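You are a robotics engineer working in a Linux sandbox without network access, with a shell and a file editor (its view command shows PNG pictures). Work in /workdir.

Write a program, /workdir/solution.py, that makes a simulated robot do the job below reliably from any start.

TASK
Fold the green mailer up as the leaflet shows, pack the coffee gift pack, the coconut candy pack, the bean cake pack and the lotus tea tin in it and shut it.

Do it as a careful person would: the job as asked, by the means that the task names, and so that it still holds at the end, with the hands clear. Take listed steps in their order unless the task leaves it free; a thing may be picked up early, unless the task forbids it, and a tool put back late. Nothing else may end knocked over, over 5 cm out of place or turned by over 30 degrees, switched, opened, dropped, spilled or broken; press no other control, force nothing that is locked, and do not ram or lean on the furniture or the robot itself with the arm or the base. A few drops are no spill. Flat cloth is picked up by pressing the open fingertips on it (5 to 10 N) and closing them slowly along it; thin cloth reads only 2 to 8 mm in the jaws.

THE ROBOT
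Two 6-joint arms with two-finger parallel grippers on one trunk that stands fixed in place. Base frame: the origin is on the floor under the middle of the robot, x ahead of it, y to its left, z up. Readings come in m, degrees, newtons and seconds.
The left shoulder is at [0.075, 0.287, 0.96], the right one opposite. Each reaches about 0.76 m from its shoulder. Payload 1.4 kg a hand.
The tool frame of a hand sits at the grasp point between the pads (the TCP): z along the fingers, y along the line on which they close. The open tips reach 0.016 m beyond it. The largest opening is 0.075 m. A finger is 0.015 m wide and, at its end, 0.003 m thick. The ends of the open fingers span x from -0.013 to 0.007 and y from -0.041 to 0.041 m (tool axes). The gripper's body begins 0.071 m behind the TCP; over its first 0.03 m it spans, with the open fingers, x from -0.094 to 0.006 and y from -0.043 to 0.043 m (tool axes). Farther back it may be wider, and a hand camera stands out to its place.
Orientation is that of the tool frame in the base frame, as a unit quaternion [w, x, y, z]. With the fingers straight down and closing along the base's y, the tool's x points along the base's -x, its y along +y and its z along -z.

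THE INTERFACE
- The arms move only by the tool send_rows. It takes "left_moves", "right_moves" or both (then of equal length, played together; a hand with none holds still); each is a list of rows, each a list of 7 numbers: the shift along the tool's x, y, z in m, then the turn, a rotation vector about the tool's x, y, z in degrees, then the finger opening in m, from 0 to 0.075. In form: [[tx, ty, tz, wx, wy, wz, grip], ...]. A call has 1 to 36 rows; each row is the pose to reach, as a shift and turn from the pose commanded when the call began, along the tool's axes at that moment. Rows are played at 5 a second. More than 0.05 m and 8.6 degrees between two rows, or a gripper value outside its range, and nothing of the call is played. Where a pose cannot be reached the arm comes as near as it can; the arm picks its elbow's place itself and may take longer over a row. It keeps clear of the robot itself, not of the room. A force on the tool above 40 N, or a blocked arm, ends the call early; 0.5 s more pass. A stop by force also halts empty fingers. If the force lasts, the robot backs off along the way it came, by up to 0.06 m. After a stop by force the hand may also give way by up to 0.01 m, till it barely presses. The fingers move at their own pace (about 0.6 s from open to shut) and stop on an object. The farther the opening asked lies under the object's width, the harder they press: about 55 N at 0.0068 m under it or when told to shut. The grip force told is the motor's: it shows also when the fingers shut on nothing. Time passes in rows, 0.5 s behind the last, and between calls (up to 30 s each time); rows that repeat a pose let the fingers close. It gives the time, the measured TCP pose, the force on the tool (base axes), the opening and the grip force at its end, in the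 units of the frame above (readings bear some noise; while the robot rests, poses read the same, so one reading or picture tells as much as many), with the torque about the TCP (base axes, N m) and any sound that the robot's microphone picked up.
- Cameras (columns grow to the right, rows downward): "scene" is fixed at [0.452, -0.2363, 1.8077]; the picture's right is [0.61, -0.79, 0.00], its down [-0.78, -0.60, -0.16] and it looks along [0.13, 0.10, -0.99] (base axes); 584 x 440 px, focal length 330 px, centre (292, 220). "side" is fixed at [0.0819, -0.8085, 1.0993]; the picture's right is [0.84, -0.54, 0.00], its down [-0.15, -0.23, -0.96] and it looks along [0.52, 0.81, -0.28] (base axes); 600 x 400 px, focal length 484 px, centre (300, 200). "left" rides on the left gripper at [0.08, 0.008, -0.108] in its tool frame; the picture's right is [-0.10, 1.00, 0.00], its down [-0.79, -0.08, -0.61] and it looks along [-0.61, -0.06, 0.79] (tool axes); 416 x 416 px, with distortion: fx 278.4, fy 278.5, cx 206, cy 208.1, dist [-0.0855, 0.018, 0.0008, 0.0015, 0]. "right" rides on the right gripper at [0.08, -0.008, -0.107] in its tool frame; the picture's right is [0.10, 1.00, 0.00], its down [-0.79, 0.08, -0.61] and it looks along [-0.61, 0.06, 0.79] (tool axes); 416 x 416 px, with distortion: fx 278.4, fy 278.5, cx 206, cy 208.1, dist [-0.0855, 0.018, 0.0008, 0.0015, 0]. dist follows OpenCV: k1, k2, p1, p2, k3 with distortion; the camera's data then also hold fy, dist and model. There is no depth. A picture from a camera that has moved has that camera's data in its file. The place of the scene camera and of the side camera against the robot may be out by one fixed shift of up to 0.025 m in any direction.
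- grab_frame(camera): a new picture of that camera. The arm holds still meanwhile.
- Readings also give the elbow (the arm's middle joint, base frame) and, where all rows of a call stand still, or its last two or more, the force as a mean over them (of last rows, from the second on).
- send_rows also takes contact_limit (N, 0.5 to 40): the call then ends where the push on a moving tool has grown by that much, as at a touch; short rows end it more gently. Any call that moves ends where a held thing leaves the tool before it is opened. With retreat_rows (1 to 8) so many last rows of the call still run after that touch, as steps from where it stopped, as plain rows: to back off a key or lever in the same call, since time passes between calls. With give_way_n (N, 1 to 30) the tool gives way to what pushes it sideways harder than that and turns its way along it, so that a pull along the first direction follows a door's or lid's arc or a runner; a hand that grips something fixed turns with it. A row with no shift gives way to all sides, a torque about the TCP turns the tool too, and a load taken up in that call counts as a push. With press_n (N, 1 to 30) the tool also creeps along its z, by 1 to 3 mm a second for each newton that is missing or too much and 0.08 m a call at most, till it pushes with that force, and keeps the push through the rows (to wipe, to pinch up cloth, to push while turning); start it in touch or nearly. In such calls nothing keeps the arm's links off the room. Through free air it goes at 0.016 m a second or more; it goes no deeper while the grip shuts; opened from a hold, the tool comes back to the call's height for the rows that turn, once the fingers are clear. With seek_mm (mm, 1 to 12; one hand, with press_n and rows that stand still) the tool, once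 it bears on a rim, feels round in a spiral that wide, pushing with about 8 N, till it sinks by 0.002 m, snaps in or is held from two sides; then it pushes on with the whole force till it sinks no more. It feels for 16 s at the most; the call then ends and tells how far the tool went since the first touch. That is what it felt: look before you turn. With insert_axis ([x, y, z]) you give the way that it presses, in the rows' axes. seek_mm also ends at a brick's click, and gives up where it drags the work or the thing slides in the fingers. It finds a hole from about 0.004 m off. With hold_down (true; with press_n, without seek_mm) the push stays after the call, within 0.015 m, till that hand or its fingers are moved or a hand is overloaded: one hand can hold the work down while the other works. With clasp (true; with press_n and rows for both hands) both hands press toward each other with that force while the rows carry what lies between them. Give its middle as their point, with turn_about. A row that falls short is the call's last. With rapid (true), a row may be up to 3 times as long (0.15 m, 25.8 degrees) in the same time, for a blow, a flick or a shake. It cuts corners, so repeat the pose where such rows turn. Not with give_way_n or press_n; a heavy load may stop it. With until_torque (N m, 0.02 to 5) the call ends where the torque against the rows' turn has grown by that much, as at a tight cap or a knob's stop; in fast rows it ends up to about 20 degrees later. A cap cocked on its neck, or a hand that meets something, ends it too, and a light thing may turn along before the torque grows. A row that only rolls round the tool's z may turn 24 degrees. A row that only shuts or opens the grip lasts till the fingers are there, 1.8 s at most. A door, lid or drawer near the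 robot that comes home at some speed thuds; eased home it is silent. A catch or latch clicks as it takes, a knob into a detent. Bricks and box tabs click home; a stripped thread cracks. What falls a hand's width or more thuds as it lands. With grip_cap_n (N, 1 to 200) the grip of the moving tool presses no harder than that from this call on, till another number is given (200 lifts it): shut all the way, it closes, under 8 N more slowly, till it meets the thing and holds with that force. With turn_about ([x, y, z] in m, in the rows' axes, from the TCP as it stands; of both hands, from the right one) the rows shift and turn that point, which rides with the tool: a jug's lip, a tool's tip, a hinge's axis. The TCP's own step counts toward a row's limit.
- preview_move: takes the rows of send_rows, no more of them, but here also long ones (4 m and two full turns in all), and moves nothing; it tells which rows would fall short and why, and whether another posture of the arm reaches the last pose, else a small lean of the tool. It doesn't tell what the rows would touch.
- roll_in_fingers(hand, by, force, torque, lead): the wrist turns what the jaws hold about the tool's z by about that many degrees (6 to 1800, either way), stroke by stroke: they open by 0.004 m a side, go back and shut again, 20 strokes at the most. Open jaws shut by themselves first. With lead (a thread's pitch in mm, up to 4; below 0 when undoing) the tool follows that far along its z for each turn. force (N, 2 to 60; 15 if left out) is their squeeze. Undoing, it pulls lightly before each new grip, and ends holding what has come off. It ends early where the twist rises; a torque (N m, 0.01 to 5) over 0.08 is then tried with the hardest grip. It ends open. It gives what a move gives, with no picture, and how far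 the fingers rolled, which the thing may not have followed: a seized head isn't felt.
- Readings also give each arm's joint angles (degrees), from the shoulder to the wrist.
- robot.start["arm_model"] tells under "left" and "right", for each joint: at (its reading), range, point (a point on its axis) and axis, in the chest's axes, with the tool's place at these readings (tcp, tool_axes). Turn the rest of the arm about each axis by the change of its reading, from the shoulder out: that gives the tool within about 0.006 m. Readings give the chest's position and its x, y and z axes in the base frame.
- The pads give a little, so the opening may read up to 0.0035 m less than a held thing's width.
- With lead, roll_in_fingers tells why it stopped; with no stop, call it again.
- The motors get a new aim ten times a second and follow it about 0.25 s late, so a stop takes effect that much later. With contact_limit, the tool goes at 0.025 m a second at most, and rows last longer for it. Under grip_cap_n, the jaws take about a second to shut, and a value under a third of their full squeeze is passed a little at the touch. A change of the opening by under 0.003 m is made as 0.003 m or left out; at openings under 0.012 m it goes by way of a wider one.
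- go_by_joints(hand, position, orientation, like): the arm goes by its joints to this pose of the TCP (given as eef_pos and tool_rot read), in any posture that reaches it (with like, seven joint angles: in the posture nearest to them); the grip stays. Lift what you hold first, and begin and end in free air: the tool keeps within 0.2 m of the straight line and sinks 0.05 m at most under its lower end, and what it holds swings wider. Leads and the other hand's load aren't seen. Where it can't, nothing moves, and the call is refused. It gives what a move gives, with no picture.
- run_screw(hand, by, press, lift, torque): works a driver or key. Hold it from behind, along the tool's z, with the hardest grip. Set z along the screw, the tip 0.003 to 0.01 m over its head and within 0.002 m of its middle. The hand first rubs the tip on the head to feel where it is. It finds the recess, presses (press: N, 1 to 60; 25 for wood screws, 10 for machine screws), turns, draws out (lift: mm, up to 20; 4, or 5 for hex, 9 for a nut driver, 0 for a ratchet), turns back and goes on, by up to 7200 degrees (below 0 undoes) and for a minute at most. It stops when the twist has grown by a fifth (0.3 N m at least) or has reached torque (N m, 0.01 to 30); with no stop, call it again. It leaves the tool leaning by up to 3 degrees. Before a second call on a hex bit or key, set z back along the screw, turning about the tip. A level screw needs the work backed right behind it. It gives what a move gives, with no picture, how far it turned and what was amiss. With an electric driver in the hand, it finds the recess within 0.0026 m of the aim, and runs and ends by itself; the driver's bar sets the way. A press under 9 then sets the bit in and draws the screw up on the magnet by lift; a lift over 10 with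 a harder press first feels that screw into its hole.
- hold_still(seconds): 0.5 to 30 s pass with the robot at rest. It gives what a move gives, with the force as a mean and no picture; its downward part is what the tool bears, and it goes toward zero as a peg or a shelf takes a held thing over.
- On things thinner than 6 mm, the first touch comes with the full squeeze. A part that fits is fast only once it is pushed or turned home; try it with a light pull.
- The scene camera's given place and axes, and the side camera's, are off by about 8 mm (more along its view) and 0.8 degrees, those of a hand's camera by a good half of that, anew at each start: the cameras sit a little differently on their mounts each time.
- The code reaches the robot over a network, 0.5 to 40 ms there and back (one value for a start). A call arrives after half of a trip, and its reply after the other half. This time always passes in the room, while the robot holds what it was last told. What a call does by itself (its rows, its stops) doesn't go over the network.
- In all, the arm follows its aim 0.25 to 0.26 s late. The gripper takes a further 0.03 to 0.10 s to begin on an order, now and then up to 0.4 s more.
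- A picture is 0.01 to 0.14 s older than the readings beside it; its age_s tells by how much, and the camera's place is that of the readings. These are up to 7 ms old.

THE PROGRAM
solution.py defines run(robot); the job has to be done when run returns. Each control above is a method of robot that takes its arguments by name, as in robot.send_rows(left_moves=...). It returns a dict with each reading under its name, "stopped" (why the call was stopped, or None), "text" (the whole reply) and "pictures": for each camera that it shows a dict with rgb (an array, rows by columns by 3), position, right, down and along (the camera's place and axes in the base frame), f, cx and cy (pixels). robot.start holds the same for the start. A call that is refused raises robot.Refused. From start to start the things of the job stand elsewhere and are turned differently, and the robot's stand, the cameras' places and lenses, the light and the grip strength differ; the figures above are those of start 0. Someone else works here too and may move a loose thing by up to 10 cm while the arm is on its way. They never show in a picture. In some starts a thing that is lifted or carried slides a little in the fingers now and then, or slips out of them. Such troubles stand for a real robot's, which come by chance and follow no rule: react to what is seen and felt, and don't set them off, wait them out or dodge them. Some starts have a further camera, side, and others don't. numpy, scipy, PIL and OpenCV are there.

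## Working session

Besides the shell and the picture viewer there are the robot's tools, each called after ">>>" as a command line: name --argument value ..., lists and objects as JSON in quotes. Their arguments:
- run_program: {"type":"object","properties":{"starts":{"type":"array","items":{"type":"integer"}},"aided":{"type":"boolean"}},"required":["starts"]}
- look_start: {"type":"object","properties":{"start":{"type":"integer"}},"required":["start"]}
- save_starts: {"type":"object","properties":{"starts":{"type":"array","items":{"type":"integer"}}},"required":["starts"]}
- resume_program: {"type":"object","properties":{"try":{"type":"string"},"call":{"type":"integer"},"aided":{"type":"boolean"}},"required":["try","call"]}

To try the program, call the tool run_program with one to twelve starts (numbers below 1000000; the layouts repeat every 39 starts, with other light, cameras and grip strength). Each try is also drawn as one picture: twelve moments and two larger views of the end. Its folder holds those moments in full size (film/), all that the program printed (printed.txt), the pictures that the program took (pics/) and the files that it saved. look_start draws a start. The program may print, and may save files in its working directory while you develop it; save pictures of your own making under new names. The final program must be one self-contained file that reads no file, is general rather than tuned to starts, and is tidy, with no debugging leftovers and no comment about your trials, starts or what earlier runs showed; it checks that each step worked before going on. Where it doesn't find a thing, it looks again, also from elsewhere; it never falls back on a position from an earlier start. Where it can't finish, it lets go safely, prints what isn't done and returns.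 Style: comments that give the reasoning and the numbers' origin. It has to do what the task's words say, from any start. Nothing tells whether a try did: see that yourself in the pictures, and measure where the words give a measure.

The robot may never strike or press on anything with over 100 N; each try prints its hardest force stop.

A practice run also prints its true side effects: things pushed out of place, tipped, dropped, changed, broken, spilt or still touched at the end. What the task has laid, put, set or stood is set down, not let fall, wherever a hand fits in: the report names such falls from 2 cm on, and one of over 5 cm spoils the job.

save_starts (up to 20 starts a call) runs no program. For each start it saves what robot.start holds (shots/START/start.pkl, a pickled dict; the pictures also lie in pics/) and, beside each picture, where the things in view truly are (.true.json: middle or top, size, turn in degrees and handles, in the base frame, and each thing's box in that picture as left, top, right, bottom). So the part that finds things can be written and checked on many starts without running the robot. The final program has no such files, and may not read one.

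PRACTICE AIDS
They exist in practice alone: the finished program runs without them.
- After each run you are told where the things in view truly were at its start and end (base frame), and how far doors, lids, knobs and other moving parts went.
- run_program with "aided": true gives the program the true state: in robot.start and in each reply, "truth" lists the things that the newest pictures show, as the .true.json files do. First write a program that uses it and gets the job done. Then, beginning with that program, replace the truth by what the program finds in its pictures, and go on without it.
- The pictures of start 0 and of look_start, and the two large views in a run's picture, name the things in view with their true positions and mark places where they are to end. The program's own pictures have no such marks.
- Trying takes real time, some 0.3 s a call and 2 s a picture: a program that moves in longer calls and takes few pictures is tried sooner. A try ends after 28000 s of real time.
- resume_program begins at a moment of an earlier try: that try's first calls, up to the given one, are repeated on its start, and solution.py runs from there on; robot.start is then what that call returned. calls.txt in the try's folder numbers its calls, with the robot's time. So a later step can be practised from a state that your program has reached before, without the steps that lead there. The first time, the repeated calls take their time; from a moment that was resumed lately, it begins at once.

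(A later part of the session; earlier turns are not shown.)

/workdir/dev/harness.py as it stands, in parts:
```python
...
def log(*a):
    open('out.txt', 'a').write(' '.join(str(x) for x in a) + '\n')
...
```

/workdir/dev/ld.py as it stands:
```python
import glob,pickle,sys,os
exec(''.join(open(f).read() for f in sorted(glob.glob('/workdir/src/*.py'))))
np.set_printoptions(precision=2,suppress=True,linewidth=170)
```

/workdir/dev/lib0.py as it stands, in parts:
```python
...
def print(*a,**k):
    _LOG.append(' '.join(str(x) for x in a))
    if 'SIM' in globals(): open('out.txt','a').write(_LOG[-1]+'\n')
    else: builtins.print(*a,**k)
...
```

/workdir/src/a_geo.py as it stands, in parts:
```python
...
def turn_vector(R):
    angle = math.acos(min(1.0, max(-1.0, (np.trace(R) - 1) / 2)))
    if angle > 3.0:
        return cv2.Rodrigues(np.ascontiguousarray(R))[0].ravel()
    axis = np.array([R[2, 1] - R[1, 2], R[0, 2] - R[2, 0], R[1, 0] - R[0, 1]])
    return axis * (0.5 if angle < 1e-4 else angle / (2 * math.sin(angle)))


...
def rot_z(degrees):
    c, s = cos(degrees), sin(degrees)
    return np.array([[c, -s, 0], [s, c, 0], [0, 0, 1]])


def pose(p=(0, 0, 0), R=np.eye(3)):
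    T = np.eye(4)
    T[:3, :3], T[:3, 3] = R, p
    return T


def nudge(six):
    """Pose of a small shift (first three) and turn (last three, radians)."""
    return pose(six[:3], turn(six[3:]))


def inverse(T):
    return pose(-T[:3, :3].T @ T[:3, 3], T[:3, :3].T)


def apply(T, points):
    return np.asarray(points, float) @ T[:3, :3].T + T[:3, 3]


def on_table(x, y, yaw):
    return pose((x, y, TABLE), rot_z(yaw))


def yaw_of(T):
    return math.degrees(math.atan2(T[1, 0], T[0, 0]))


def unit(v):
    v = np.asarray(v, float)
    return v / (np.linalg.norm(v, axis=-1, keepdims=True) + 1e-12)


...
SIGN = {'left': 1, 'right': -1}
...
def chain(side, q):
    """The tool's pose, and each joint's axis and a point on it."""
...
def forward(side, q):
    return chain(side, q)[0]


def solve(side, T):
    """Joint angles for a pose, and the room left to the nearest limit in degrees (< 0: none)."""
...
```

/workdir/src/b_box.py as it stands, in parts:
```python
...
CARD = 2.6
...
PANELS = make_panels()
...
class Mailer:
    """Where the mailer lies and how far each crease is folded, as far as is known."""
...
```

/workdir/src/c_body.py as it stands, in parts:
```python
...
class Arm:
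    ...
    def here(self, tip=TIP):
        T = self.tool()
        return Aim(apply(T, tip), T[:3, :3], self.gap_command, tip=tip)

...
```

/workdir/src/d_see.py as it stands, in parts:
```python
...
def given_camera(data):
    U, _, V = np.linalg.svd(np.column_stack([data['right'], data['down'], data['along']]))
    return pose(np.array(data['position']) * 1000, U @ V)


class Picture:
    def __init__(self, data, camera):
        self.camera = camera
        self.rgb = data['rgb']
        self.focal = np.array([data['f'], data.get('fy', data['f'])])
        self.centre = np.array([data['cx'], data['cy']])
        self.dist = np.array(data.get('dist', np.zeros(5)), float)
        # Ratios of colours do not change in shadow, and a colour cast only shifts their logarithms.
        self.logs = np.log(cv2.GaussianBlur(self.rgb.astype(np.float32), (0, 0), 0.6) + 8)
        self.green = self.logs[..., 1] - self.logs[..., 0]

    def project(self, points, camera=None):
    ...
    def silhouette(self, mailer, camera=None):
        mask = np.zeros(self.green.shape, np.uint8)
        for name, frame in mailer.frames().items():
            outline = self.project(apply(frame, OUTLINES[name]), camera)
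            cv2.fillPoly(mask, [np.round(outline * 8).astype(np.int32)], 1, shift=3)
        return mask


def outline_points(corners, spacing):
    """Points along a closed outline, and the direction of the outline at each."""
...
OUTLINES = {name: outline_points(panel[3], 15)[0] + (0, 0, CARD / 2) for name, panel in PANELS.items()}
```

```bash
cd /workdir; python3 - <<'E'
s=open('src/d_see.py').read()
s=s.replace('''    def __init__(self, data, camera):
        self.camera = camera''','''    def __init__(self, data, camera, cast=(0.0, 0.0, 0.0)):
        self.camera = camera''')
s=s.replace('''        self.logs = np.log(cv2.GaussianBlur(self.rgb.astype(np.float32), (0, 0), 0.6) + 8)
        self.green = self.logs[..., 1] - self.logs[..., 0]
''','''        # Measured log(G/R): card 0.41, table -0.22; log(G/B): 0.28 for both; the grey arms have 0.
        self.logs = np.log(cv2.GaussianBlur(self.rgb.astype(np.float32), (0, 0), 0.6) + 8) - np.float32(cast)
        self.green = self.logs[..., 1] - self.logs[..., 0]
        self.yellow = self.logs[..., 1] - self.logs[..., 2]
        card = (self.green > 0.22) & (self.yellow > 0.08) & (self.logs[..., 1] > 3.5)
        table = (self.green < -0.06) & (self.yellow > 0.12) & (self.logs[..., 1] > 3.7)
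        self.evidence = card.astype(np.float32) - table

    def colour_cast(self, mailer):
        """What this camera adds to the logarithms of R, G and B, judged by the card's colour."""
        inside = (self.silhouette(mailer) > 0) & (self.evidence > 0)
        return np.array([0.41 - np.median(self.green[inside]), 0.0, 0.28 - np.median(self.yellow[inside])])
''')
s+='''EDGES = {name: outline_points(panel[3], 4) for name, panel in PANELS.items()}


def search(picture, mailer, reach, turns):
    """The place within `reach` and among these turns where the mailer's shape covers most card
    and least table. Picture and shape are both laid flat on the table, 3 mm a cell."""
    cell, margin = 3.0, round(reach / 3.0)
    steps = cell * np.arange(-105 - margin, 106 + margin)
    grid = np.stack([*np.meshgrid(steps, steps, indexing='ij'), np.zeros((len(steps),) * 2)], -1)
    grid += mailer.place[:3, 3]
    pixels = picture.project(grid).astype(np.float32)
    pixels[apply(inverse(picture.camera), grid)[..., 2] < 20] = -9
    seen = cv2.remap(picture.evidence, pixels[..., 0], pixels[..., 1], cv2.INTER_LINEAR)
    flat = max(map(abs, mailer.folds.values())) < 10
    inner = np.ascontiguousarray(pixels[margin:-margin, margin:-margin])
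    best = (-np.inf, None)
    for angle in turns:
        turned = Mailer(mailer.place @ pose(R=rot_z(angle)), mailer.folds)
        if flat:    # drawn from above, so that parts outside the picture are there too
            shape = np.zeros(inner.shape[:2], np.float32)
            for name, frame in turned.frames().items():
                corners = (apply(frame, OUTLINES[name]) - mailer.place[:3, 3])[:, 1::-1] / cell + 105
                cv2.fillPoly(shape, [np.round(corners * 8).astype(np.int32)], 1.0, shift=3)
        else:
            shape = cv2.remap(picture.silhouette(turned).astype(np.float32), inner[..., 0], inner[..., 1],
                              cv2.INTER_LINEAR)
        scores = cv2.matchTemplate(seen, shape, cv2.TM_CCORR)
        at = np.array(np.unravel_index(scores.argmax(), scores.shape))
        if scores.max() > best[0]:
            best = (scores.max(), pose([*(cell * (at - margin)), 0]) @ turned.place)
    return Mailer(best[1], mailer.folds)


class Fit:
    """Fits the mailer's outline to the borders between card and table in a picture.

    The spreads say what may change and by about how much: the camera (mm, degrees), the mailer's
    place (mm, degrees), and creases by name (degrees). `pixels` is how far off the outline may be."""

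    def __init__(self, picture, mailer, camera=(0, 0), place=(0, 0), folds=None, pixels=8):
        self.picture, self.start, self.names = picture, mailer, list(folds or {})
        self.spread = np.array([camera[0]] * 3 + [math.radians(camera[1])] * 3
                               + [place[0], place[0], place[1]] + [folds[name] for name in self.names], float)
        free = np.flatnonzero(self.spread)
        x = np.zeros(len(self.spread))
        for reach in (pixels, pixels, 0.6 * pixels + 1, 0.3 * pixels + 2, 3, 3):
            samples, normals, misses = self.borders(x, reach)
            at = self.locate(x, samples)
            slopes = np.array([((self.locate(x + 1e-3 * self.spread * (np.arange(len(x)) == i), samples) - at)
                                * normals).sum(1) / 1e-3 for i in free]).T.reshape(len(at), len(free))
            step = np.zeros(len(free))
            for _ in range(8):
                # Neighbouring samples share their errors, so each counts as if 1.5 pixels uncertain.
                weights = 1 / (1 + ((misses - slopes @ step) / max(0.6, reach / 4)) ** 2) / 1.5 ** 2
                known = slopes.T @ (slopes * weights[:, None]) + np.eye(len(free))
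                step = np.linalg.solve(known, slopes.T @ (weights * misses) - x[free] / self.spread[free])
            x[free] += step * self.spread[free]
        self.camera, self.mailer = self.state(x)
        self.covariance = np.zeros((len(x), len(x)))
        self.covariance[np.ix_(free, free)] = np.linalg.inv(known) * np.outer(self.spread[free], self.spread[free])
        self.matched = int((np.abs(misses - slopes @ step) < 1.2).sum())

    def state(self, x):
        folds = dict(self.start.folds)
        for name, change in zip(self.names, x[9:]):
            folds[name] += change
        return self.picture.camera @ nudge(x[:6]), Mailer(self.start.place @ pose((x[6], x[7], 0), rot_z(x[8])), folds)

    def locate(self, x, samples):
        panels, points = samples
        camera, mailer = self.state(x)
        frames = np.array(list(mailer.frames().values()))[panels]
        return self.picture.project(np.einsum('nij,nj->ni', frames[:, :3, :3], points) + frames[:, :3, 3], camera)

    def borders(self, x, reach):
        """Outline points that stand against the table, their outward normals in the picture, and
        how many pixels farther out the card really ends."""
        picture = self.picture
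        camera, mailer = self.state(x)
        panels, points, ways = [], [], []
        for index, (name, frame) in enumerate(mailer.frames().items()):
            # The cut edges are dark: the green ends where the face turned to the camera does.
            height = CARD * (apply(inverse(frame), camera[:3, 3])[2] > CARD / 2)
            edge = EDGES[name][0] + EDGES[name][1] / 2 + (0, 0, height)
            before = apply(inverse(camera) @ frame, edge)[:, 2] > 30
            panels += [index] * before.sum()
            points.append(edge[before])
            ways.append(EDGES[name][1][before])
        panels, points = np.array(panels, int), np.vstack(points)
        at = self.locate(x, (panels, points))
        along = unit(self.locate(x, (panels, points + np.vstack(ways) / 10)) - at)
        normals = np.column_stack([along[:, 1], -along[:, 0]])

        def read(image, offsets, order):
            spots = at[:, None] + np.asarray(offsets, float)[None, :, None] * normals[:, None]
            return map_coordinates(image, [spots[..., 1], spots[..., 0]], order=order, output=float)

        covered = read(picture.silhouette(mailer, camera), (-4, -2.2, 2.2, 4), 0)
        outward = covered[:, 1] - covered[:, 2]
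        normals *= outward[:, None]
        free = np.where(outward > 0, covered[:, 3], covered[:, 0]) == 0
        keep = (outward != 0) & free & ((at > 3) & (at < np.array(picture.green.shape[::-1]) - 4)).all(1)
        panels, points, at, normals = panels[keep], points[keep], at[keep], normals[keep]

        offsets = np.arange(-round(reach) - 3.5, round(reach) + 3.6, 0.5)
        green, kind = read(picture.green, offsets, 1), read(picture.evidence, offsets, 1)
        drop = green[:, 5:-9] - green[:, 9:-5]
        drop *= (np.maximum(kind[:, 1:-13], kind[:, 3:-11]) > 0.5) & (np.minimum(kind[:, 11:-3], kind[:, 14:]) < -0.5)
        rows = np.arange(len(at))
        best = np.clip((drop * (1 - 0.3 * np.abs(offsets[7:-7]) / reach)).argmax(1), 1, drop.shape[1] - 2)
        a, b, c = (drop[rows, best + i] for i in (-1, 0, 1))
        misses = offsets[best + 7] + 0.5 * np.clip(0.5 * (a - c) / np.minimum(a - 2 * b + c, -1e-6), -1, 1)
        found = b > 0.15
        # Where the same colour lies on both sides, the picture denies that an edge is here.
        middle = len(offsets) // 2
        self.denied = int((~found & (kind[:, middle - 5] * kind[:, middle + 5] > 0.5)).sum())
        return (panels[found], points[found]), normals[found], misses[found]

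'''
open('src/d_see.py','w').write(s)
E
cat > dev/c1.py <<'E'
exec(open('/workdir/dev/ld.py').read())
import time
OUT={}
for d in sorted(glob.glob('runs/022_*')):
    B,rec=pickle.load(open(d+'/cal.pkl','rb'));t=time.time()
    p=Picture(rec[0][1],given_camera(rec[0][1]));m=search(p,Mailer(on_table(380,-40,0)),220,range(-60,61,4))
    p=Picture(rec[0][1],p.camera,p.colour_cast(m));f=Fit(p,m,camera=(0,0),place=(20,5))
    f2=Fit(p,Mailer(f.mailer.place),camera=(15,1),place=(20,5))
    print(d,'scene err',(f.mailer.place-B)[:2,3],'%.1f'%(yaw_of(f.mailer.place)-yaw_of(B)),f.matched,f.denied,f2.matched,f2.denied,'%.1fs'%(time.time()-t))
    cast={};out=[];s=''
    for h,data,truth,read,cmd,q0,gap,clock in rec[1:]:
        p=Picture(data,given_camera(data),cast.get(h,(0,0,0)));m=search(p,Mailer(B),50,range(-8,9,2))
        if h not in cast: cast[h]=p.colour_cast(m)
        p=Picture(data,B@inverse(m.place)@p.camera,cast[h]);f=Fit(p,Mailer(B),camera=(30,6),pixels=14)
        p.camera=f.camera;f=Fit(p,Mailer(B),camera=(30,6),pixels=5)
        s+=' %d/%d'%(f.matched,f.denied);out.append((h,inverse(B)@f.camera,f.covariance[:6,:6],read,inverse(read)@given_camera(data),cmd,q0,f.matched,f.denied))
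    print(s,'%.1fs'%(time.time()-t));OUT[d]=(B,out)
pickle.dump(OUT,open('dev/cal8.pkl','wb'))
E
python3 dev/c1.py
```

```text
runs/022_start1 scene err [-13.69 -14.49] 0.8 279 0 401 0 0.3s
 212/4 232/6 173/5 175/2 257/14 197/2 122/6 257/5 260/12 179/5 241/0 244/4 174/7 145/2 254/8 217/5 165/0 228/5 158/0 195/5 233/6 150/0 194/5 173/3 144/4 137/5 179/0 193/0 203/4 180/0 4.5s
runs/022_start12 scene err [  6.12 -11.85] 0.7 137 10 351 0 0.3s
 224/0 166/0 147/0 142/0 167/0 145/0 142/0 146/9 215/10 159/0 140/0 150/1 145/2 196/1 175/5 221/0 105/3 211/3 153/0 156/0 260/4 174/1 101/0 129/3 198/0 151/0 146/1 128/0 143/0 131/1 4.3s
runs/022_start17 scene err [-6.71 17.25] -0.0 350 0 353 0 0.3s
 197/0 158/2 149/0 149/0 177/4 253/0 194/0 221/4 245/4 157/0 149/0 146/0 178/0 142/2 210/0 152/6 145/7 159/1 208/0 155/1 233/7 138/4 162/0 187/12 198/5 173/3 155/0 159/1 179/0 138/9 4.4s
runs/022_start23 scene err [30.71 13.16] -0.9 397 0 402 0 0.3s
 254/4 265/4 158/1 178/0 166/0 150/5 218/2 190/5 199/0 261/5 144/0 178/0 180/0 165/11 137/0 203/4 202/6 113/0 114/0 148/2 150/4 214/0 263/4 212/8 187/0 179/2 160/0 142/1 60/103 165/2 4.3s
runs/022_start30 scene err [13.23 13.08] -0.2 363 3 395 0 0.3s
 273/3 236/64 134/3 141/0 121/0 162/0 251/10 144/5 258/3 214/1 117/10 139/3 133/5 260/4 192/4 246/2 176/0 188/0 236/5 168/0 172/0 256/22 205/2 106/4 221/0 196/0 191/6 249/0 151/2 214/4 4.5s
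runs/022_start35 scene err [2.83 6.83] 0.0 382 0 397 0 0.3s
 284/0 152/0 194/1 155/1 149/17 184/0 134/0 251/0 236/0 176/0 168/2 161/0 261/5 145/4 195/0 204/6 171/0 252/6 173/0 185/0 134/0 158/10 164/6 179/8 146/0 75/0 172/0 160/0 187/0 247/0 4.4s
runs/022_start4 scene err [16.76  2.32] 0.4 298 3 399 0 0.3s
 267/11 219/1 242/0 183/0 286/4 152/0 155/5 203/4 183/4 193/2 122/1 296/3 223/5 153/2 143/1 238/7 219/0 148/4 219/5 202/0 171/4 235/10 230/1 313/4 239/4 226/4 161/1 189/4 263/0 224/7 4.5s
runs/022_start7 scene err [-5.58 -5.05] 0.2 340 0 400 0 0.3s
 212/0 264/4 198/5 205/5 176/0 279/7 127/0 161/0 157/0 184/0 147/3 160/7 147/9 189/1 163/0 276/6 138/0 165/0 175/0 139/0 194/4 81/0 214/0 241/4 180/0 150/0 204/2 210/1 234/4 170/0 4.4s
```

```bash
cd /workdir; cat > dev/c2.py <<'E'
exec(open('/workdir/dev/ld.py').read())
OUT=pickle.load(open('dev/cal8.pkl','rb'))
def gtau(h,q):
    T,A,P=chain(h,q);tau=np.zeros(6)
    for m,c,n in [(1.2,(P[1]+P[2])/2,2),(1.0,(P[2]+P[3])/2,3),(0.45,P[4],4),(0.4,P[5],5),(0.7,apply(T,[-40,0,-80]),6)]:
        tau[:n]+=np.einsum('ij,ij->i',A[:n],np.cross(c-P[:n],[0,0,-9.81*m]))/1000
    return tau
# linearised about a first fit
D=[]
for si,(d,(B,out)) in enumerate(OUT.items()):
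    for h,C,cov,read,M,cmd,q0,mt,dn in out:
        if mt<90 or dn>0.15*mt: continue
        q=solve(h,read)[0];qc=solve(h,cmd)[0]
        D.append(dict(s=si,h=h,C=C,cov=cov,q=q,M=M,qc=qc,dq=q-q0,tau=gtau(h,q),B=B))
# friction
for j in range(6):
    e=np.array([np.degrees(d['q']-d['qc'])[j] for d in D]);dq=np.array([np.degrees(d['dq'][j]) for d in D]);t=np.array([d['tau'][j] for d in D])
    k=np.abs(dq)>6;A=np.c_[np.ones(k.sum()),np.sign(dq[k]),t[k]];c=np.linalg.lstsq(A,e[k],rcond=None)[0]
    print('joint',j,'err sd',e.std().round(2),'fit const,sign,tau',c,'rest',(e[k]-A@c).std().round(2),'tau range',t.min().round(2),t.max().round(2))
def resid(d,dq,mount,pl,base=np.zeros(6)):
    P0=pose((60,300*SIGN[d['h']],900))
    Tc=P0@nudge(base)@inverse(P0)@forward(d['h'],d['q']+dq)@d['M']@nudge(mount)
    Tm=d['B']@pose((pl[0],pl[1],0),rot_z(pl[2]))@d['C']
    E=inverse(Tm)@Tc;return np.r_[E[:3,3],turn_vector(E[:3,:3])]
from scipy.sparse import lil_matrix
def run(terms,label):
    # parameters: per start (3 + 2*12) + per-term
    idx={};sig=[]
    def reg(key,s):
        if key not in idx: idx[key]=len(sig);sig.append(s)
        return idx[key]
    rows=[]
    for d in D:
        a=(d['s'],d['h']);L=[]  # (param index, slot, coefficient)
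        for j in range(6):
            L+=[(reg((a,'off',j),0.04),j,1),(reg((a,'m',j),6 if j<3 else 0.008),6+j,1)]
        for j in range(3): L.append((reg((d['s'],'pl',j),[1,1,0.4][j]),12+j,1))
        for name,scope,s,f in terms:
            for j,c in enumerate(f(d)):
                if c: L.append((reg((a if scope=='arm' else d['s'] if scope=='start' else 0,name,j),s[j] if hasattr(s,'__len__') else s),j+(15 if name=='base' else 0),c))
        rows.append(L)
    sig=np.array(sig,float);x=np.zeros(len(sig))
    for it in range(4):
        H=np.diag(1/sig**2);g=-x/sig**2;R=[];chi=0
        for d,L in zip(D,rows):
            S=np.zeros((21,len(L)));I=[l[0] for l in L]
            for k,(i,sl,c) in enumerate(L): S[sl,k]=c
            v=S@x[I];f=lambda v:resid(d,v[:6],v[6:12],v[12:15],v[15:]);r=f(v)
            J=np.array([(f(v+1e-5*np.eye(21)[k])-r)/1e-5 for k in range(21)]).T@S
            W=np.linalg.inv(d['cov']+np.diag([0.5]*3+[0.002]*3)**2);m=r@W@r;W=W/max(1,m/15);chi+=min(m,30)
            H[np.ix_(I,I)]+=J.T@W@J;g[I]-=J.T@W@r
            Mi=inverse(d['M']);E=d['M']@nudge(r)@Mi;R.append(np.r_[forward(d['h'],d['q'])[:3,:3]@E[:3,3],np.degrees(r[3:])])
        x+=np.linalg.solve(H,g)
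    R=np.array(R);print(label,'chi/n %.2f'%(chi/len(D)),'evid %.0f'%(chi+(x**2/sig**2).sum()+np.linalg.slogdet(H*np.outer(sig,sig))[1]),'rms',np.sqrt((R**2).mean(0)))
    for name in ['off','m']+[t[0] for t in terms]:
        V=[[x[i] for k,i in idx.items() if k[1]==name and k[2]==j] for j in range(6)]
        sc=[1,1,1,57.3,57.3,57.3] if name in('m','base') else [57.3]*6
        print('    ',name,'mean',np.array([np.mean(v) if v else 0 for v in V])*sc,'sd',np.array([np.std(v) if v else 0 for v in V])*sc)
    return x,idx,R
if __name__=='__main__':
    run([],'offsets')
    comp=('comp','all',0.03,lambda d:d['tau']*[0,1,1,1,1,1])
    run([comp],'comp')
    run([comp,('bl','all',0.01,lambda d:np.sign(d['dq']))],'comp+dir')
    run([comp,('bg','all',0.01,lambda d:np.tanh(d['tau']/0.05))],'comp+gravity backlash')
    run([comp,('gain','arm',0.01,lambda d:d['q']-[0,0.6,1.7,0.8,0,0])],'comp+gain')
    run([comp,('base','arm',[2,2,2,0.005,0.005,0.005],lambda d:np.ones(6))],'comp+base')
    run([comp,('c2','arm',[0.002,0.002,0.002,0.01,0.01,0.01],lambda d:d['tau']*[0,1,1,1,1,1])],'comp+percomp')
E
python3 dev/c2.py
```

```text
joint 0 err sd 0.17 fit const,sign,tau [-0.   -0.12  0.  ] rest 0.12 tau range 0.0 0.0
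joint 1 err sd 0.47 fit const,sign,tau [-0.13 -0.41  0.01] rest 0.31 tau range 3.28 13.85
joint 2 err sd 0.59 fit const,sign,tau [ 0.46 -0.31 -0.08] rest 0.53 tau range 3.11 6.02
joint 3 err sd 0.44 fit const,sign,tau [-0.08 -0.24  0.14] rest 0.36 tau range -0.64 1.3
joint 4 err sd 0.29 fit const,sign,tau [-0.   -0.25  0.08] rest 0.15 tau range -0.45 0.46
joint 5 err sd 0.28 fit const,sign,tau [-0.01 -0.22  0.69] rest 0.16 tau range -0.02 0.02
offsets chi/n 11.72 evid 4362 rms [1.32 1.54 1.4  0.26 0.23 0.19]
     off mean [-0.26  0.15  0.09  0.95 -0.08 -0.41] sd [0.92 0.7  0.82 2.24 0.93 2.15]
     m mean [-0.4   0.54  1.81 -0.03 -0.01 -0.03] sd [2.45 2.76 4.74 0.33 0.23 0.22]
comp chi/n 10.21 evid 4074 rms [1.13 1.47 1.33 0.25 0.24 0.17]
     off mean [-0.26 -0.42 -0.35  0.95 -0.08 -0.36] sd [0.96 0.66 0.77 2.18 0.93 2.12]
     m mean [-0.41 -0.16  3.   -0.02 -0.01 -0.03] sd [2.42 2.59 4.71 0.32 0.23 0.22]
     comp mean [0.   0.04 0.08 0.56 0.04 4.02] sd [0. 0. 0. 0. 0. 0.]
comp+dir chi/n 8.36 evid 3683 rms [1.03 1.23 1.3  0.24 0.23 0.16]
     off mean [-0.27 -0.11 -0.74  0.95 -0.08 -0.36] sd [0.99 0.62 0.75 2.2  0.93 2.14]
     m mean [-0.39  0.42  2.3  -0.05 -0.02 -0.03] sd [2.44 2.68 4.95 0.32 0.23 0.22]
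     comp mean [ 0.    0.03  0.12  0.45 -0.07 -1.05] sd [0. 0. 0. 0. 0. 0.]
     bl mean [-0.13 -0.03 -0.01 -0.02 -0.05 -0.06] sd [0. 0. 0. 0. 0. 0.]
comp+gravity backlash chi/n 10.10 evid 4063 rms [1.12 1.46 1.34 0.25 0.24 0.17]
     off mean [-0.27 -0.22 -0.15  0.92 -0.09 -0.37] sd [0.96 0.66 0.77 2.18 0.94 2.11]
     m mean [-0.41 -0.21  3.   -0.02 -0.01 -0.03] sd [2.43 2.58 4.73 0.31 0.23 0.22]
     comp mean [ 0.    0.04  0.07  0.5  -0.36  0.12] sd [0. 0. 0. 0. 0. 0.]
     bg mean [ 0.   -0.22 -0.15  0.08  0.1   0.29] sd [0. 0. 0. 0. 0. 0.]
comp+gain chi/n 7.97 evid 3754 rms [0.99 1.2  1.23 0.25 0.24 0.17]
     off mean [-0.2   0.09 -0.6   0.89 -0.07 -0.36] sd [0.72 0.99 1.23 2.35 0.96 2.13]
     m mean [-0.34  0.85  1.79 -0.06 -0.02 -0.03] sd [2.4  2.95 5.08 0.32 0.22 0.21]
     comp mean [ 0.    0.03  0.07  0.51  0.23 -4.02] sd [0. 0. 0. 0. 0. 0.]
     gain mean [-0.64 -0.27 -0.21 -0.11  0.05 -0.03] sd [0.31 0.33 0.24 0.26 0.24 0.06]
comp+base chi/n 4.66 evid 2901 rms [0.87 1.1  0.75 0.16 0.19 0.12]
     off mean [-0.23 -0.37  0.18  0.92 -0.13 -0.34] sd [0.64 0.31 0.35 2.05 0.74 2.16]
     m mean [-0.5   0.09  2.73 -0.05 -0.01 -0.03] sd [2.33 2.64 4.57 0.31 0.22 0.21]
     comp mean [0.   0.05 0.06 0.49 0.63 5.16] sd [0. 0. 0. 0. 0. 0.]
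     base mean [ 2.76  0.35 -0.77  0.02 -0.76 -0.  ] sd [4.64 2.41 1.33 0.25 0.25 0.01]
comp+percomp chi/n 9.42 evid 3957 rms [1.11 1.47 1.25 0.25 0.24 0.17]
     off mean [-0.23 -0.44 -0.43  0.97 -0.09 -0.37] sd [0.87 1.21 1.09 2.26 0.96 2.13]
     m mean [-0.44 -0.15  3.   -0.01 -0.02 -0.03] sd [2.35 2.65 4.85 0.31 0.23 0.22]
     comp mean [ 0.    0.04  0.09  0.6  -0.01  3.75] sd [0. 0. 0. 0. 0. 0.]
     c2 mean [ 0.    0.    0.    0.   -0.    0.03] sd [0.   0.05 0.04 0.27 0.43 0.09]
```

```bash
cd /workdir; cat > dev/c3.py <<'E'
exec(open('/workdir/dev/c2.py').read().split("if __name__")[0].replace("print('joint'","0 and print('joint'").replace("(15 if name=='base' else 0)","(15 if name.startswith('base') else 0)").replace("name in('m','base')","name=='m' or name.startswith('base')").replace("P0=pose((60,300*SIGN[d['h']],900))","P0=pose((0,0,960))"))
comp=('comp','all',0.03,lambda d:d['tau']*[0,1,1,1,1,0]);bl=('bl','all',0.01,lambda d:np.tanh(d['dq']/0.03))
one=lambda d:np.ones(6)
ball=('baseA','all',[5,5,5,0.02,0.02,0.02],one);bst=('baseS','start',[3,3,3,0.01,0.01,0.001],one);barm=('baseR','arm',[2,2,2,0.005,0.005,0.001],one)
run([comp,bl,ball],'all')
run([comp,bl,ball,bst],'all+start')
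x,idx,R=run([comp,bl,ball,barm],'all+arm')
for k in range(8): print([np.array([x[idx[((k,h),'baseR',j)]]*(1 if j<3 else 57.3) for j in range(5)]) for h in SIGN])
run([comp,bl,ball,bst,('gain','arm',0.005,lambda d:d['q']-[0,0.6,1.7,0.8,0,0])],'all+start+gain')
E
python3 dev/c3.py
```

```text
all chi/n 4.10 evid 2714 rms [0.86 0.95 0.86 0.18 0.2  0.11]
     off mean [-0.31  0.45 -0.16  1.02 -0.07 -0.41] sd [1.03 0.52 0.72 2.2  0.72 2.17]
     m mean [-0.38  0.67  2.27 -0.07 -0.02 -0.04] sd [2.36 2.66 4.92 0.32 0.21 0.2 ]
     comp mean [0.   0.04 0.06 0.41 1.06 0.  ] sd [0. 0. 0. 0. 0. 0.]
     bl mean [-0.13 -0.02 -0.02 -0.03 -0.03 -0.05] sd [0. 0. 0. 0. 0. 0.]
     baseA mean [ 2.91  3.3  -2.74 -0.   -1.25 -0.37] sd [0. 0. 0. 0. 0. 0.]
all+start chi/n 3.16 evid 2392 rms [0.74 0.83 0.75 0.16 0.19 0.1 ]
     off mean [-0.29  0.45 -0.19  1.02 -0.07 -0.4 ] sd [1.21 0.35 0.43 2.06 0.7  2.15]
     m mean [-0.43  0.68  2.23 -0.07 -0.02 -0.04] sd [2.32 2.84 4.9  0.33 0.21 0.2 ]
     comp mean [0.   0.04 0.07 0.4  1.   0.  ] sd [0. 0. 0. 0. 0. 0.]
     bl mean [-0.13 -0.02 -0.01 -0.02 -0.03 -0.05] sd [0. 0. 0. 0. 0. 0.]
     baseA mean [ 2.55  0.92 -2.64  0.   -1.19 -0.03] sd [0. 0. 0. 0. 0. 0.]
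     baseS mean [ 0.11  0.04 -0.12  0.   -0.04 -0.  ] sd [5.3  4.8  1.13 0.16 0.18 0.04]
all+arm chi/n 2.72 evid 2330 rms [0.71 0.81 0.73 0.15 0.18 0.09]
     off mean [-0.27  0.37 -0.16  1.03 -0.11 -0.36] sd [0.62 0.37 0.41 2.07 0.73 2.17]
     m mean [-0.45  0.81  2.09 -0.07 -0.02 -0.03] sd [2.35 2.78 4.79 0.32 0.21 0.2 ]
     comp mean [0.   0.05 0.08 0.39 1.03 0.  ] sd [0. 0. 0. 0. 0. 0.]
     bl mean [-0.13 -0.03 -0.02 -0.03 -0.03 -0.05] sd [0. 0. 0. 0. 0. 0.]
     baseA mean [ 3.16  1.33 -3.01  0.07 -1.24 -0.08] sd [0. 0. 0. 0. 0. 0.]
     baseR mean [ 0.03  0.01 -0.03  0.   -0.   -0.  ] sd [4.6  1.93 1.07 0.13 0.28 0.02]
[array([ 0.68,  1.18,  0.41, -0.06,  0.38]), array([-0.22, -1.06,  0.9 , -0.02, -0.45])]
[array([-4.64, -0.8 , -1.16,  0.  , -0.25]), array([-1.02,  1.21, -1.28,  0.08, -0.11])]
[array([ 4.85, -3.9 ,  1.17,  0.11,  0.31]), array([-1.31, -0.97, -1.68,  0.12, -0.29])]
[array([-3.61, -0.2 ,  1.59, -0.3 , -0.01]), array([ 5.18,  1.74, -1.39, -0.05, -0.39])]
[array([ 6.45, -3.23, -1.46,  0.21,  0.11]), array([ 2.58,  0.77, -0.04,  0.05, -0.1 ])]
[array([-8.83,  3.48,  1.52, -0.  ,  0.33]), array([ 1.65,  3.23,  1.04, -0.04, -0.04])]
[array([ 5.29,  0.63, -0.44, -0.14,  0.3 ]), array([ 2.94, -0.51,  0.09, -0.17, -0.36])]
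[array([-0.27, -1.33,  0.34,  0.11,  0.37]), array([-9.23, -0.01, -0.07,  0.1 ,  0.11])]
all+start+gain chi/n 2.57 evid 2446 rms [0.68 0.76 0.71 0.16 0.18 0.09]
     off mean [-0.24  0.73 -0.03  0.99 -0.08 -0.38] sd [1.1  0.45 0.55 2.12 0.71 2.14]
     m mean [-0.39  0.95  1.94 -0.08 -0.03 -0.04] sd [2.33 2.9  5.07 0.33 0.21 0.19]
     comp mean [0.   0.02 0.03 0.43 1.13 0.  ] sd [0. 0. 0. 0. 0. 0.]
     bl mean [-0.11 -0.02 -0.   -0.02 -0.02 -0.04] sd [0. 0. 0. 0. 0. 0.]
     baseA mean [ 2.62  0.75 -2.83 -0.02 -1.21 -0.05] sd [0. 0. 0. 0. 0. 0.]
     baseS mean [ 0.12  0.03 -0.13 -0.   -0.04 -0.  ] sd [5.08 4.25 0.96 0.18 0.18 0.03]
     gain mean [-0.15 -0.02 -0.18 -0.07  0.03 -0.01] sd [0.1  0.1  0.1  0.12 0.18 0.05]
```

```bash
cd /workdir; cat > dev/c4.py <<'E'
exec(open('/workdir/dev/c2.py').read().split("# friction")[0])
W=np.full((600,1500,3),255,np.uint8)
cols=[(255,0,0),(0,160,0),(0,0,255),(0,0,0),(200,0,200),(0,180,180),(200,150,0),(120,120,120)]
for j in range(6):
    ox,oy=(j%3)*500+250,(j//3)*300+150;cv2.line(W,(ox-240,oy),(ox+240,oy),(200,200,200));cv2.line(W,(ox,oy-140),(ox,oy+140),(200,200,200))
    for d in D: cv2.circle(W,(int(ox+2.4*np.clip(np.degrees(d['dq'][j]),-100,100)),int(oy-100*np.degrees(d['q']-d['qc'])[j])),2,cols[d['s']],-1)
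cv2.imwrite('v/m.png',W)
E
python3 dev/c4.py
```

```text
(no output)
```

View /workdir/v/m.png

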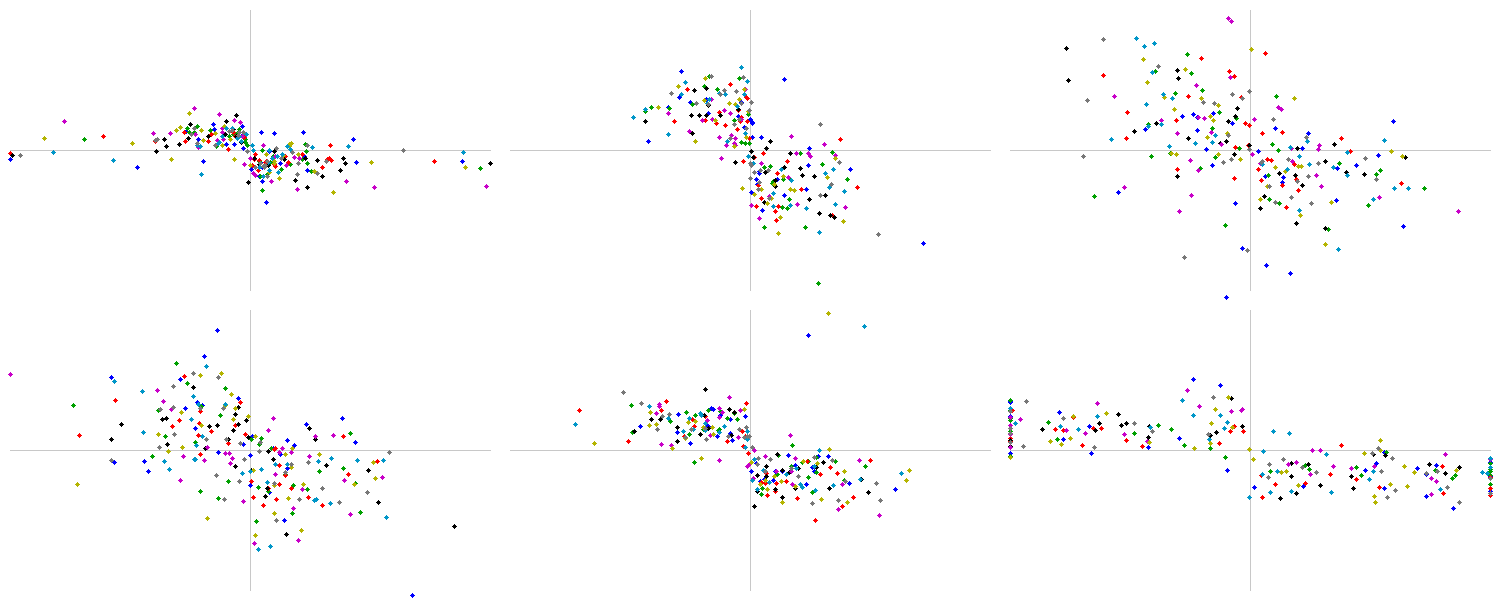

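```bash
cd /workdir; cat > dev/c4.py <<'E'
exec(open('/workdir/dev/c2.py').read().split("# friction")[0])
A=[];RES=[]
for s in range(8):
  for h in SIGN:
    dd=[d for d in D if d['s']==s and d['h']==h];P0=pose((300,0,950))
    def f(x,raw=False):
        r=np.array([np.degrees(d['q']-solve(h,P0@nudge(x[:6])@inverse(P0)@forward(h,d['qc']))[0])+x[6:12]*np.tanh(d['dq']/0.03)-x[12]*d['tau']/np.array([80,80,80,10,10,10])*57.3 for d in dd])
        return r if raw else np.r_[r.ravel()/0.15,x[:6]/[4,4,4,.01,.01,.01],x[12]/0.03]
    o=least_squares(f,np.zeros(13),loss='soft_l1',x_scale='jac');RES.append(f(o.x,True));print(s,h[0],o.x[:3],np.degrees(o.x[3:6]),o.x[6:12],'%.3f'%o.x[12],RES[-1].std(0))
E
python3 dev/c4.py
```

```text
0 l [-0.14 -0.29  0.84] [-0.05  0.02 -0.06] [0.12 0.34 0.24 0.21 0.28 0.25] 0.019 [0.15 0.3  0.58 0.35 0.1  0.18]
0 r [-0.95 -0.36 -2.2 ] [-0.22  0.37 -0.07] [0.09 0.39 0.21 0.18 0.15 0.21] -0.017 [0.14 0.39 0.84 0.62 0.13 0.21]
1 l [-0.48  0.08 -0.48] [-0.09 -0.01 -0.03] [0.13 0.47 0.35 0.19 0.25 0.19] -0.001 [0.07 0.25 0.39 0.23 0.09 0.14]
1 r [0.1 0.1 0.1] [-0.04  0.08  0.05] [0.16 0.35 0.22 0.28 0.24 0.19] 0.005 [0.11 0.17 0.4  0.29 0.14 0.12]
2 l [-0.85  0.77 -1.78] [0.44 0.26 0.07] [0.12 0.47 0.28 0.34 0.27 0.23] -0.023 [0.06 0.23 0.38 0.19 0.12 0.12]
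2 r [-0.47 -0.28 -0.66] [-0.06  0.08  0.08] [0.12 0.31 0.25 0.25 0.27 0.23] -0.003 [0.06 0.16 0.2  0.15 0.14 0.13]
3 l [ 0.35 -0.36  1.01] [-0.18 -0.17 -0.05] [0.11 0.31 0.22 0.23 0.3  0.21] 0.023 [0.1  0.18 0.19 0.19 0.11 0.13]
3 r [ 0.03 -0.12 -0.16] [0.04 0.08 0.  ] [0.16 0.33 0.38 0.32 0.26 0.24] -0.006 [0.14 0.22 0.36 0.27 0.13 0.12]
4 l [ 0.05 -0.02 -0.35] [-0.03  0.1  -0.03] [0.17 0.14 0.08 0.03 0.24 0.23] -0.009 [0.15 0.25 0.34 0.31 0.13 0.17]
4 r [-0.34 -0.54 -1.17] [-0.07  0.25 -0.15] [0.23 0.26 0.14 0.09 0.23 0.25] -0.013 [0.1  0.21 0.5  0.4  0.18 0.13]
5 l [0.25 0.41 0.85] [-0.12 -0.13  0.04] [0.13 0.45 0.34 0.31 0.25 0.25] 0.016 [0.07 0.39 0.59 0.21 0.12 0.16]
5 r [ 0.22 -0.44  0.25] [ 0.06  0.16 -0.05] [0.12 0.47 0.28 0.29 0.25 0.17] 0.004 [0.11 0.2  0.41 0.42 0.12 0.14]
6 l [-0.16  0.07 -0.29] [ 0.01 -0.06  0.04] [0.05 0.44 0.36 0.25 0.25 0.23] 0.015 [0.12 0.19 0.3  0.25 0.09 0.19]
6 r [0.13 0.35 0.61] [ 0.13 -0.1  -0.02] [0.09 0.49 0.21 0.21 0.29 0.28] 0.015 [0.08 0.39 0.68 0.37 0.1  0.14]
7 l [ 0.61 -0.51  0.54] [-0.29 -0.24  0.03] [0.11 0.42 0.24 0.3  0.37 0.29] 0.028 [0.09 0.24 0.5  0.33 0.16 0.17]
7 r [-0.15 -0.22 -0.78] [-0.07  0.09 -0.04] [0.13 0.39 0.28 0.15 0.17 0.18] -0.002 [0.07 0.16 0.25 0.23 0.11 0.15]
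```

```bash
cd /workdir; cat > dev/c4.py <<'E'
exec(open('/workdir/dev/c2.py').read().split("# friction")[0])
for k in(0,0.6,1,1.3):
    fr=k*np.radians([0.12,0.38,0.27,0.24,0.25,0.22])
    E=np.array([(forward(d['h'],d['q']+fr*np.tanh(d['dq']/0.03))-forward(d['h'],d['qc']))[:3,3] for d in D]);print(k,E.mean(0),E.std(0),np.abs(E).max(0))
E=np.array([np.degrees(d['q']-d['qc'])+np.array([0.12,0.38,0.27,0.24,0.25,0.22])*np.tanh(d['dq']/0.03) for d in D]);print(np.corrcoef(E.T))
q3=np.array([np.degrees(d['q'][2]) for d in D])
for a,b in((0,60),(60,80),(80,100),(100,120),(120,180)): k=(q3>a)&(q3<=b);print(a,k.sum(),E[k].mean(0),E[k].std(0))
E
python3 dev/c4.py
```

```text
0 [-0.17 -0.1  -0.43] [1.08 1.3  2.24] [4.21 5.26 5.95]
0.6 [-0.19 -0.09 -0.43] [1.01 1.08 1.4 ] [4.72 5.47 4.79]
1 [-0.21 -0.08 -0.44] [1.08 1.06 1.17] [5.06 5.6  4.97]
1.3 [-0.23 -0.07 -0.44] [1.18 1.12 1.29] [5.32 5.71 5.3 ]
[[ 1.    0.01  0.02  0.07  0.39  0.37]
 [ 0.01  1.   -0.84  0.56 -0.01  0.06]
 [ 0.02 -0.84  1.   -0.8  -0.03 -0.04]
 [ 0.07  0.56 -0.8   1.    0.04  0.06]
 [ 0.39 -0.01 -0.03  0.04  1.    0.19]
 [ 0.37  0.06 -0.04  0.06  0.19  1.  ]]
0 40 [ 0.01 -0.03  0.19 -0.14 -0.01 -0.02] [0.12 0.46 0.9  0.52 0.14 0.16]
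60 63 [-0.04 -0.01  0.1  -0.03 -0.03 -0.05] [0.11 0.31 0.56 0.36 0.14 0.13]
80 52 [ 0.01  0.07  0.01  0.01 -0.01  0.01] [0.08 0.19 0.29 0.26 0.14 0.16]
100 55 [ 0.01  0.04  0.03 -0.    0.03  0.03] [0.13 0.22 0.31 0.28 0.18 0.2 ]
120 26 [-0.02 -0.04  0.04 -0.06 -0.04  0.03] [0.15 0.25 0.26 0.29 0.12 0.12]
```

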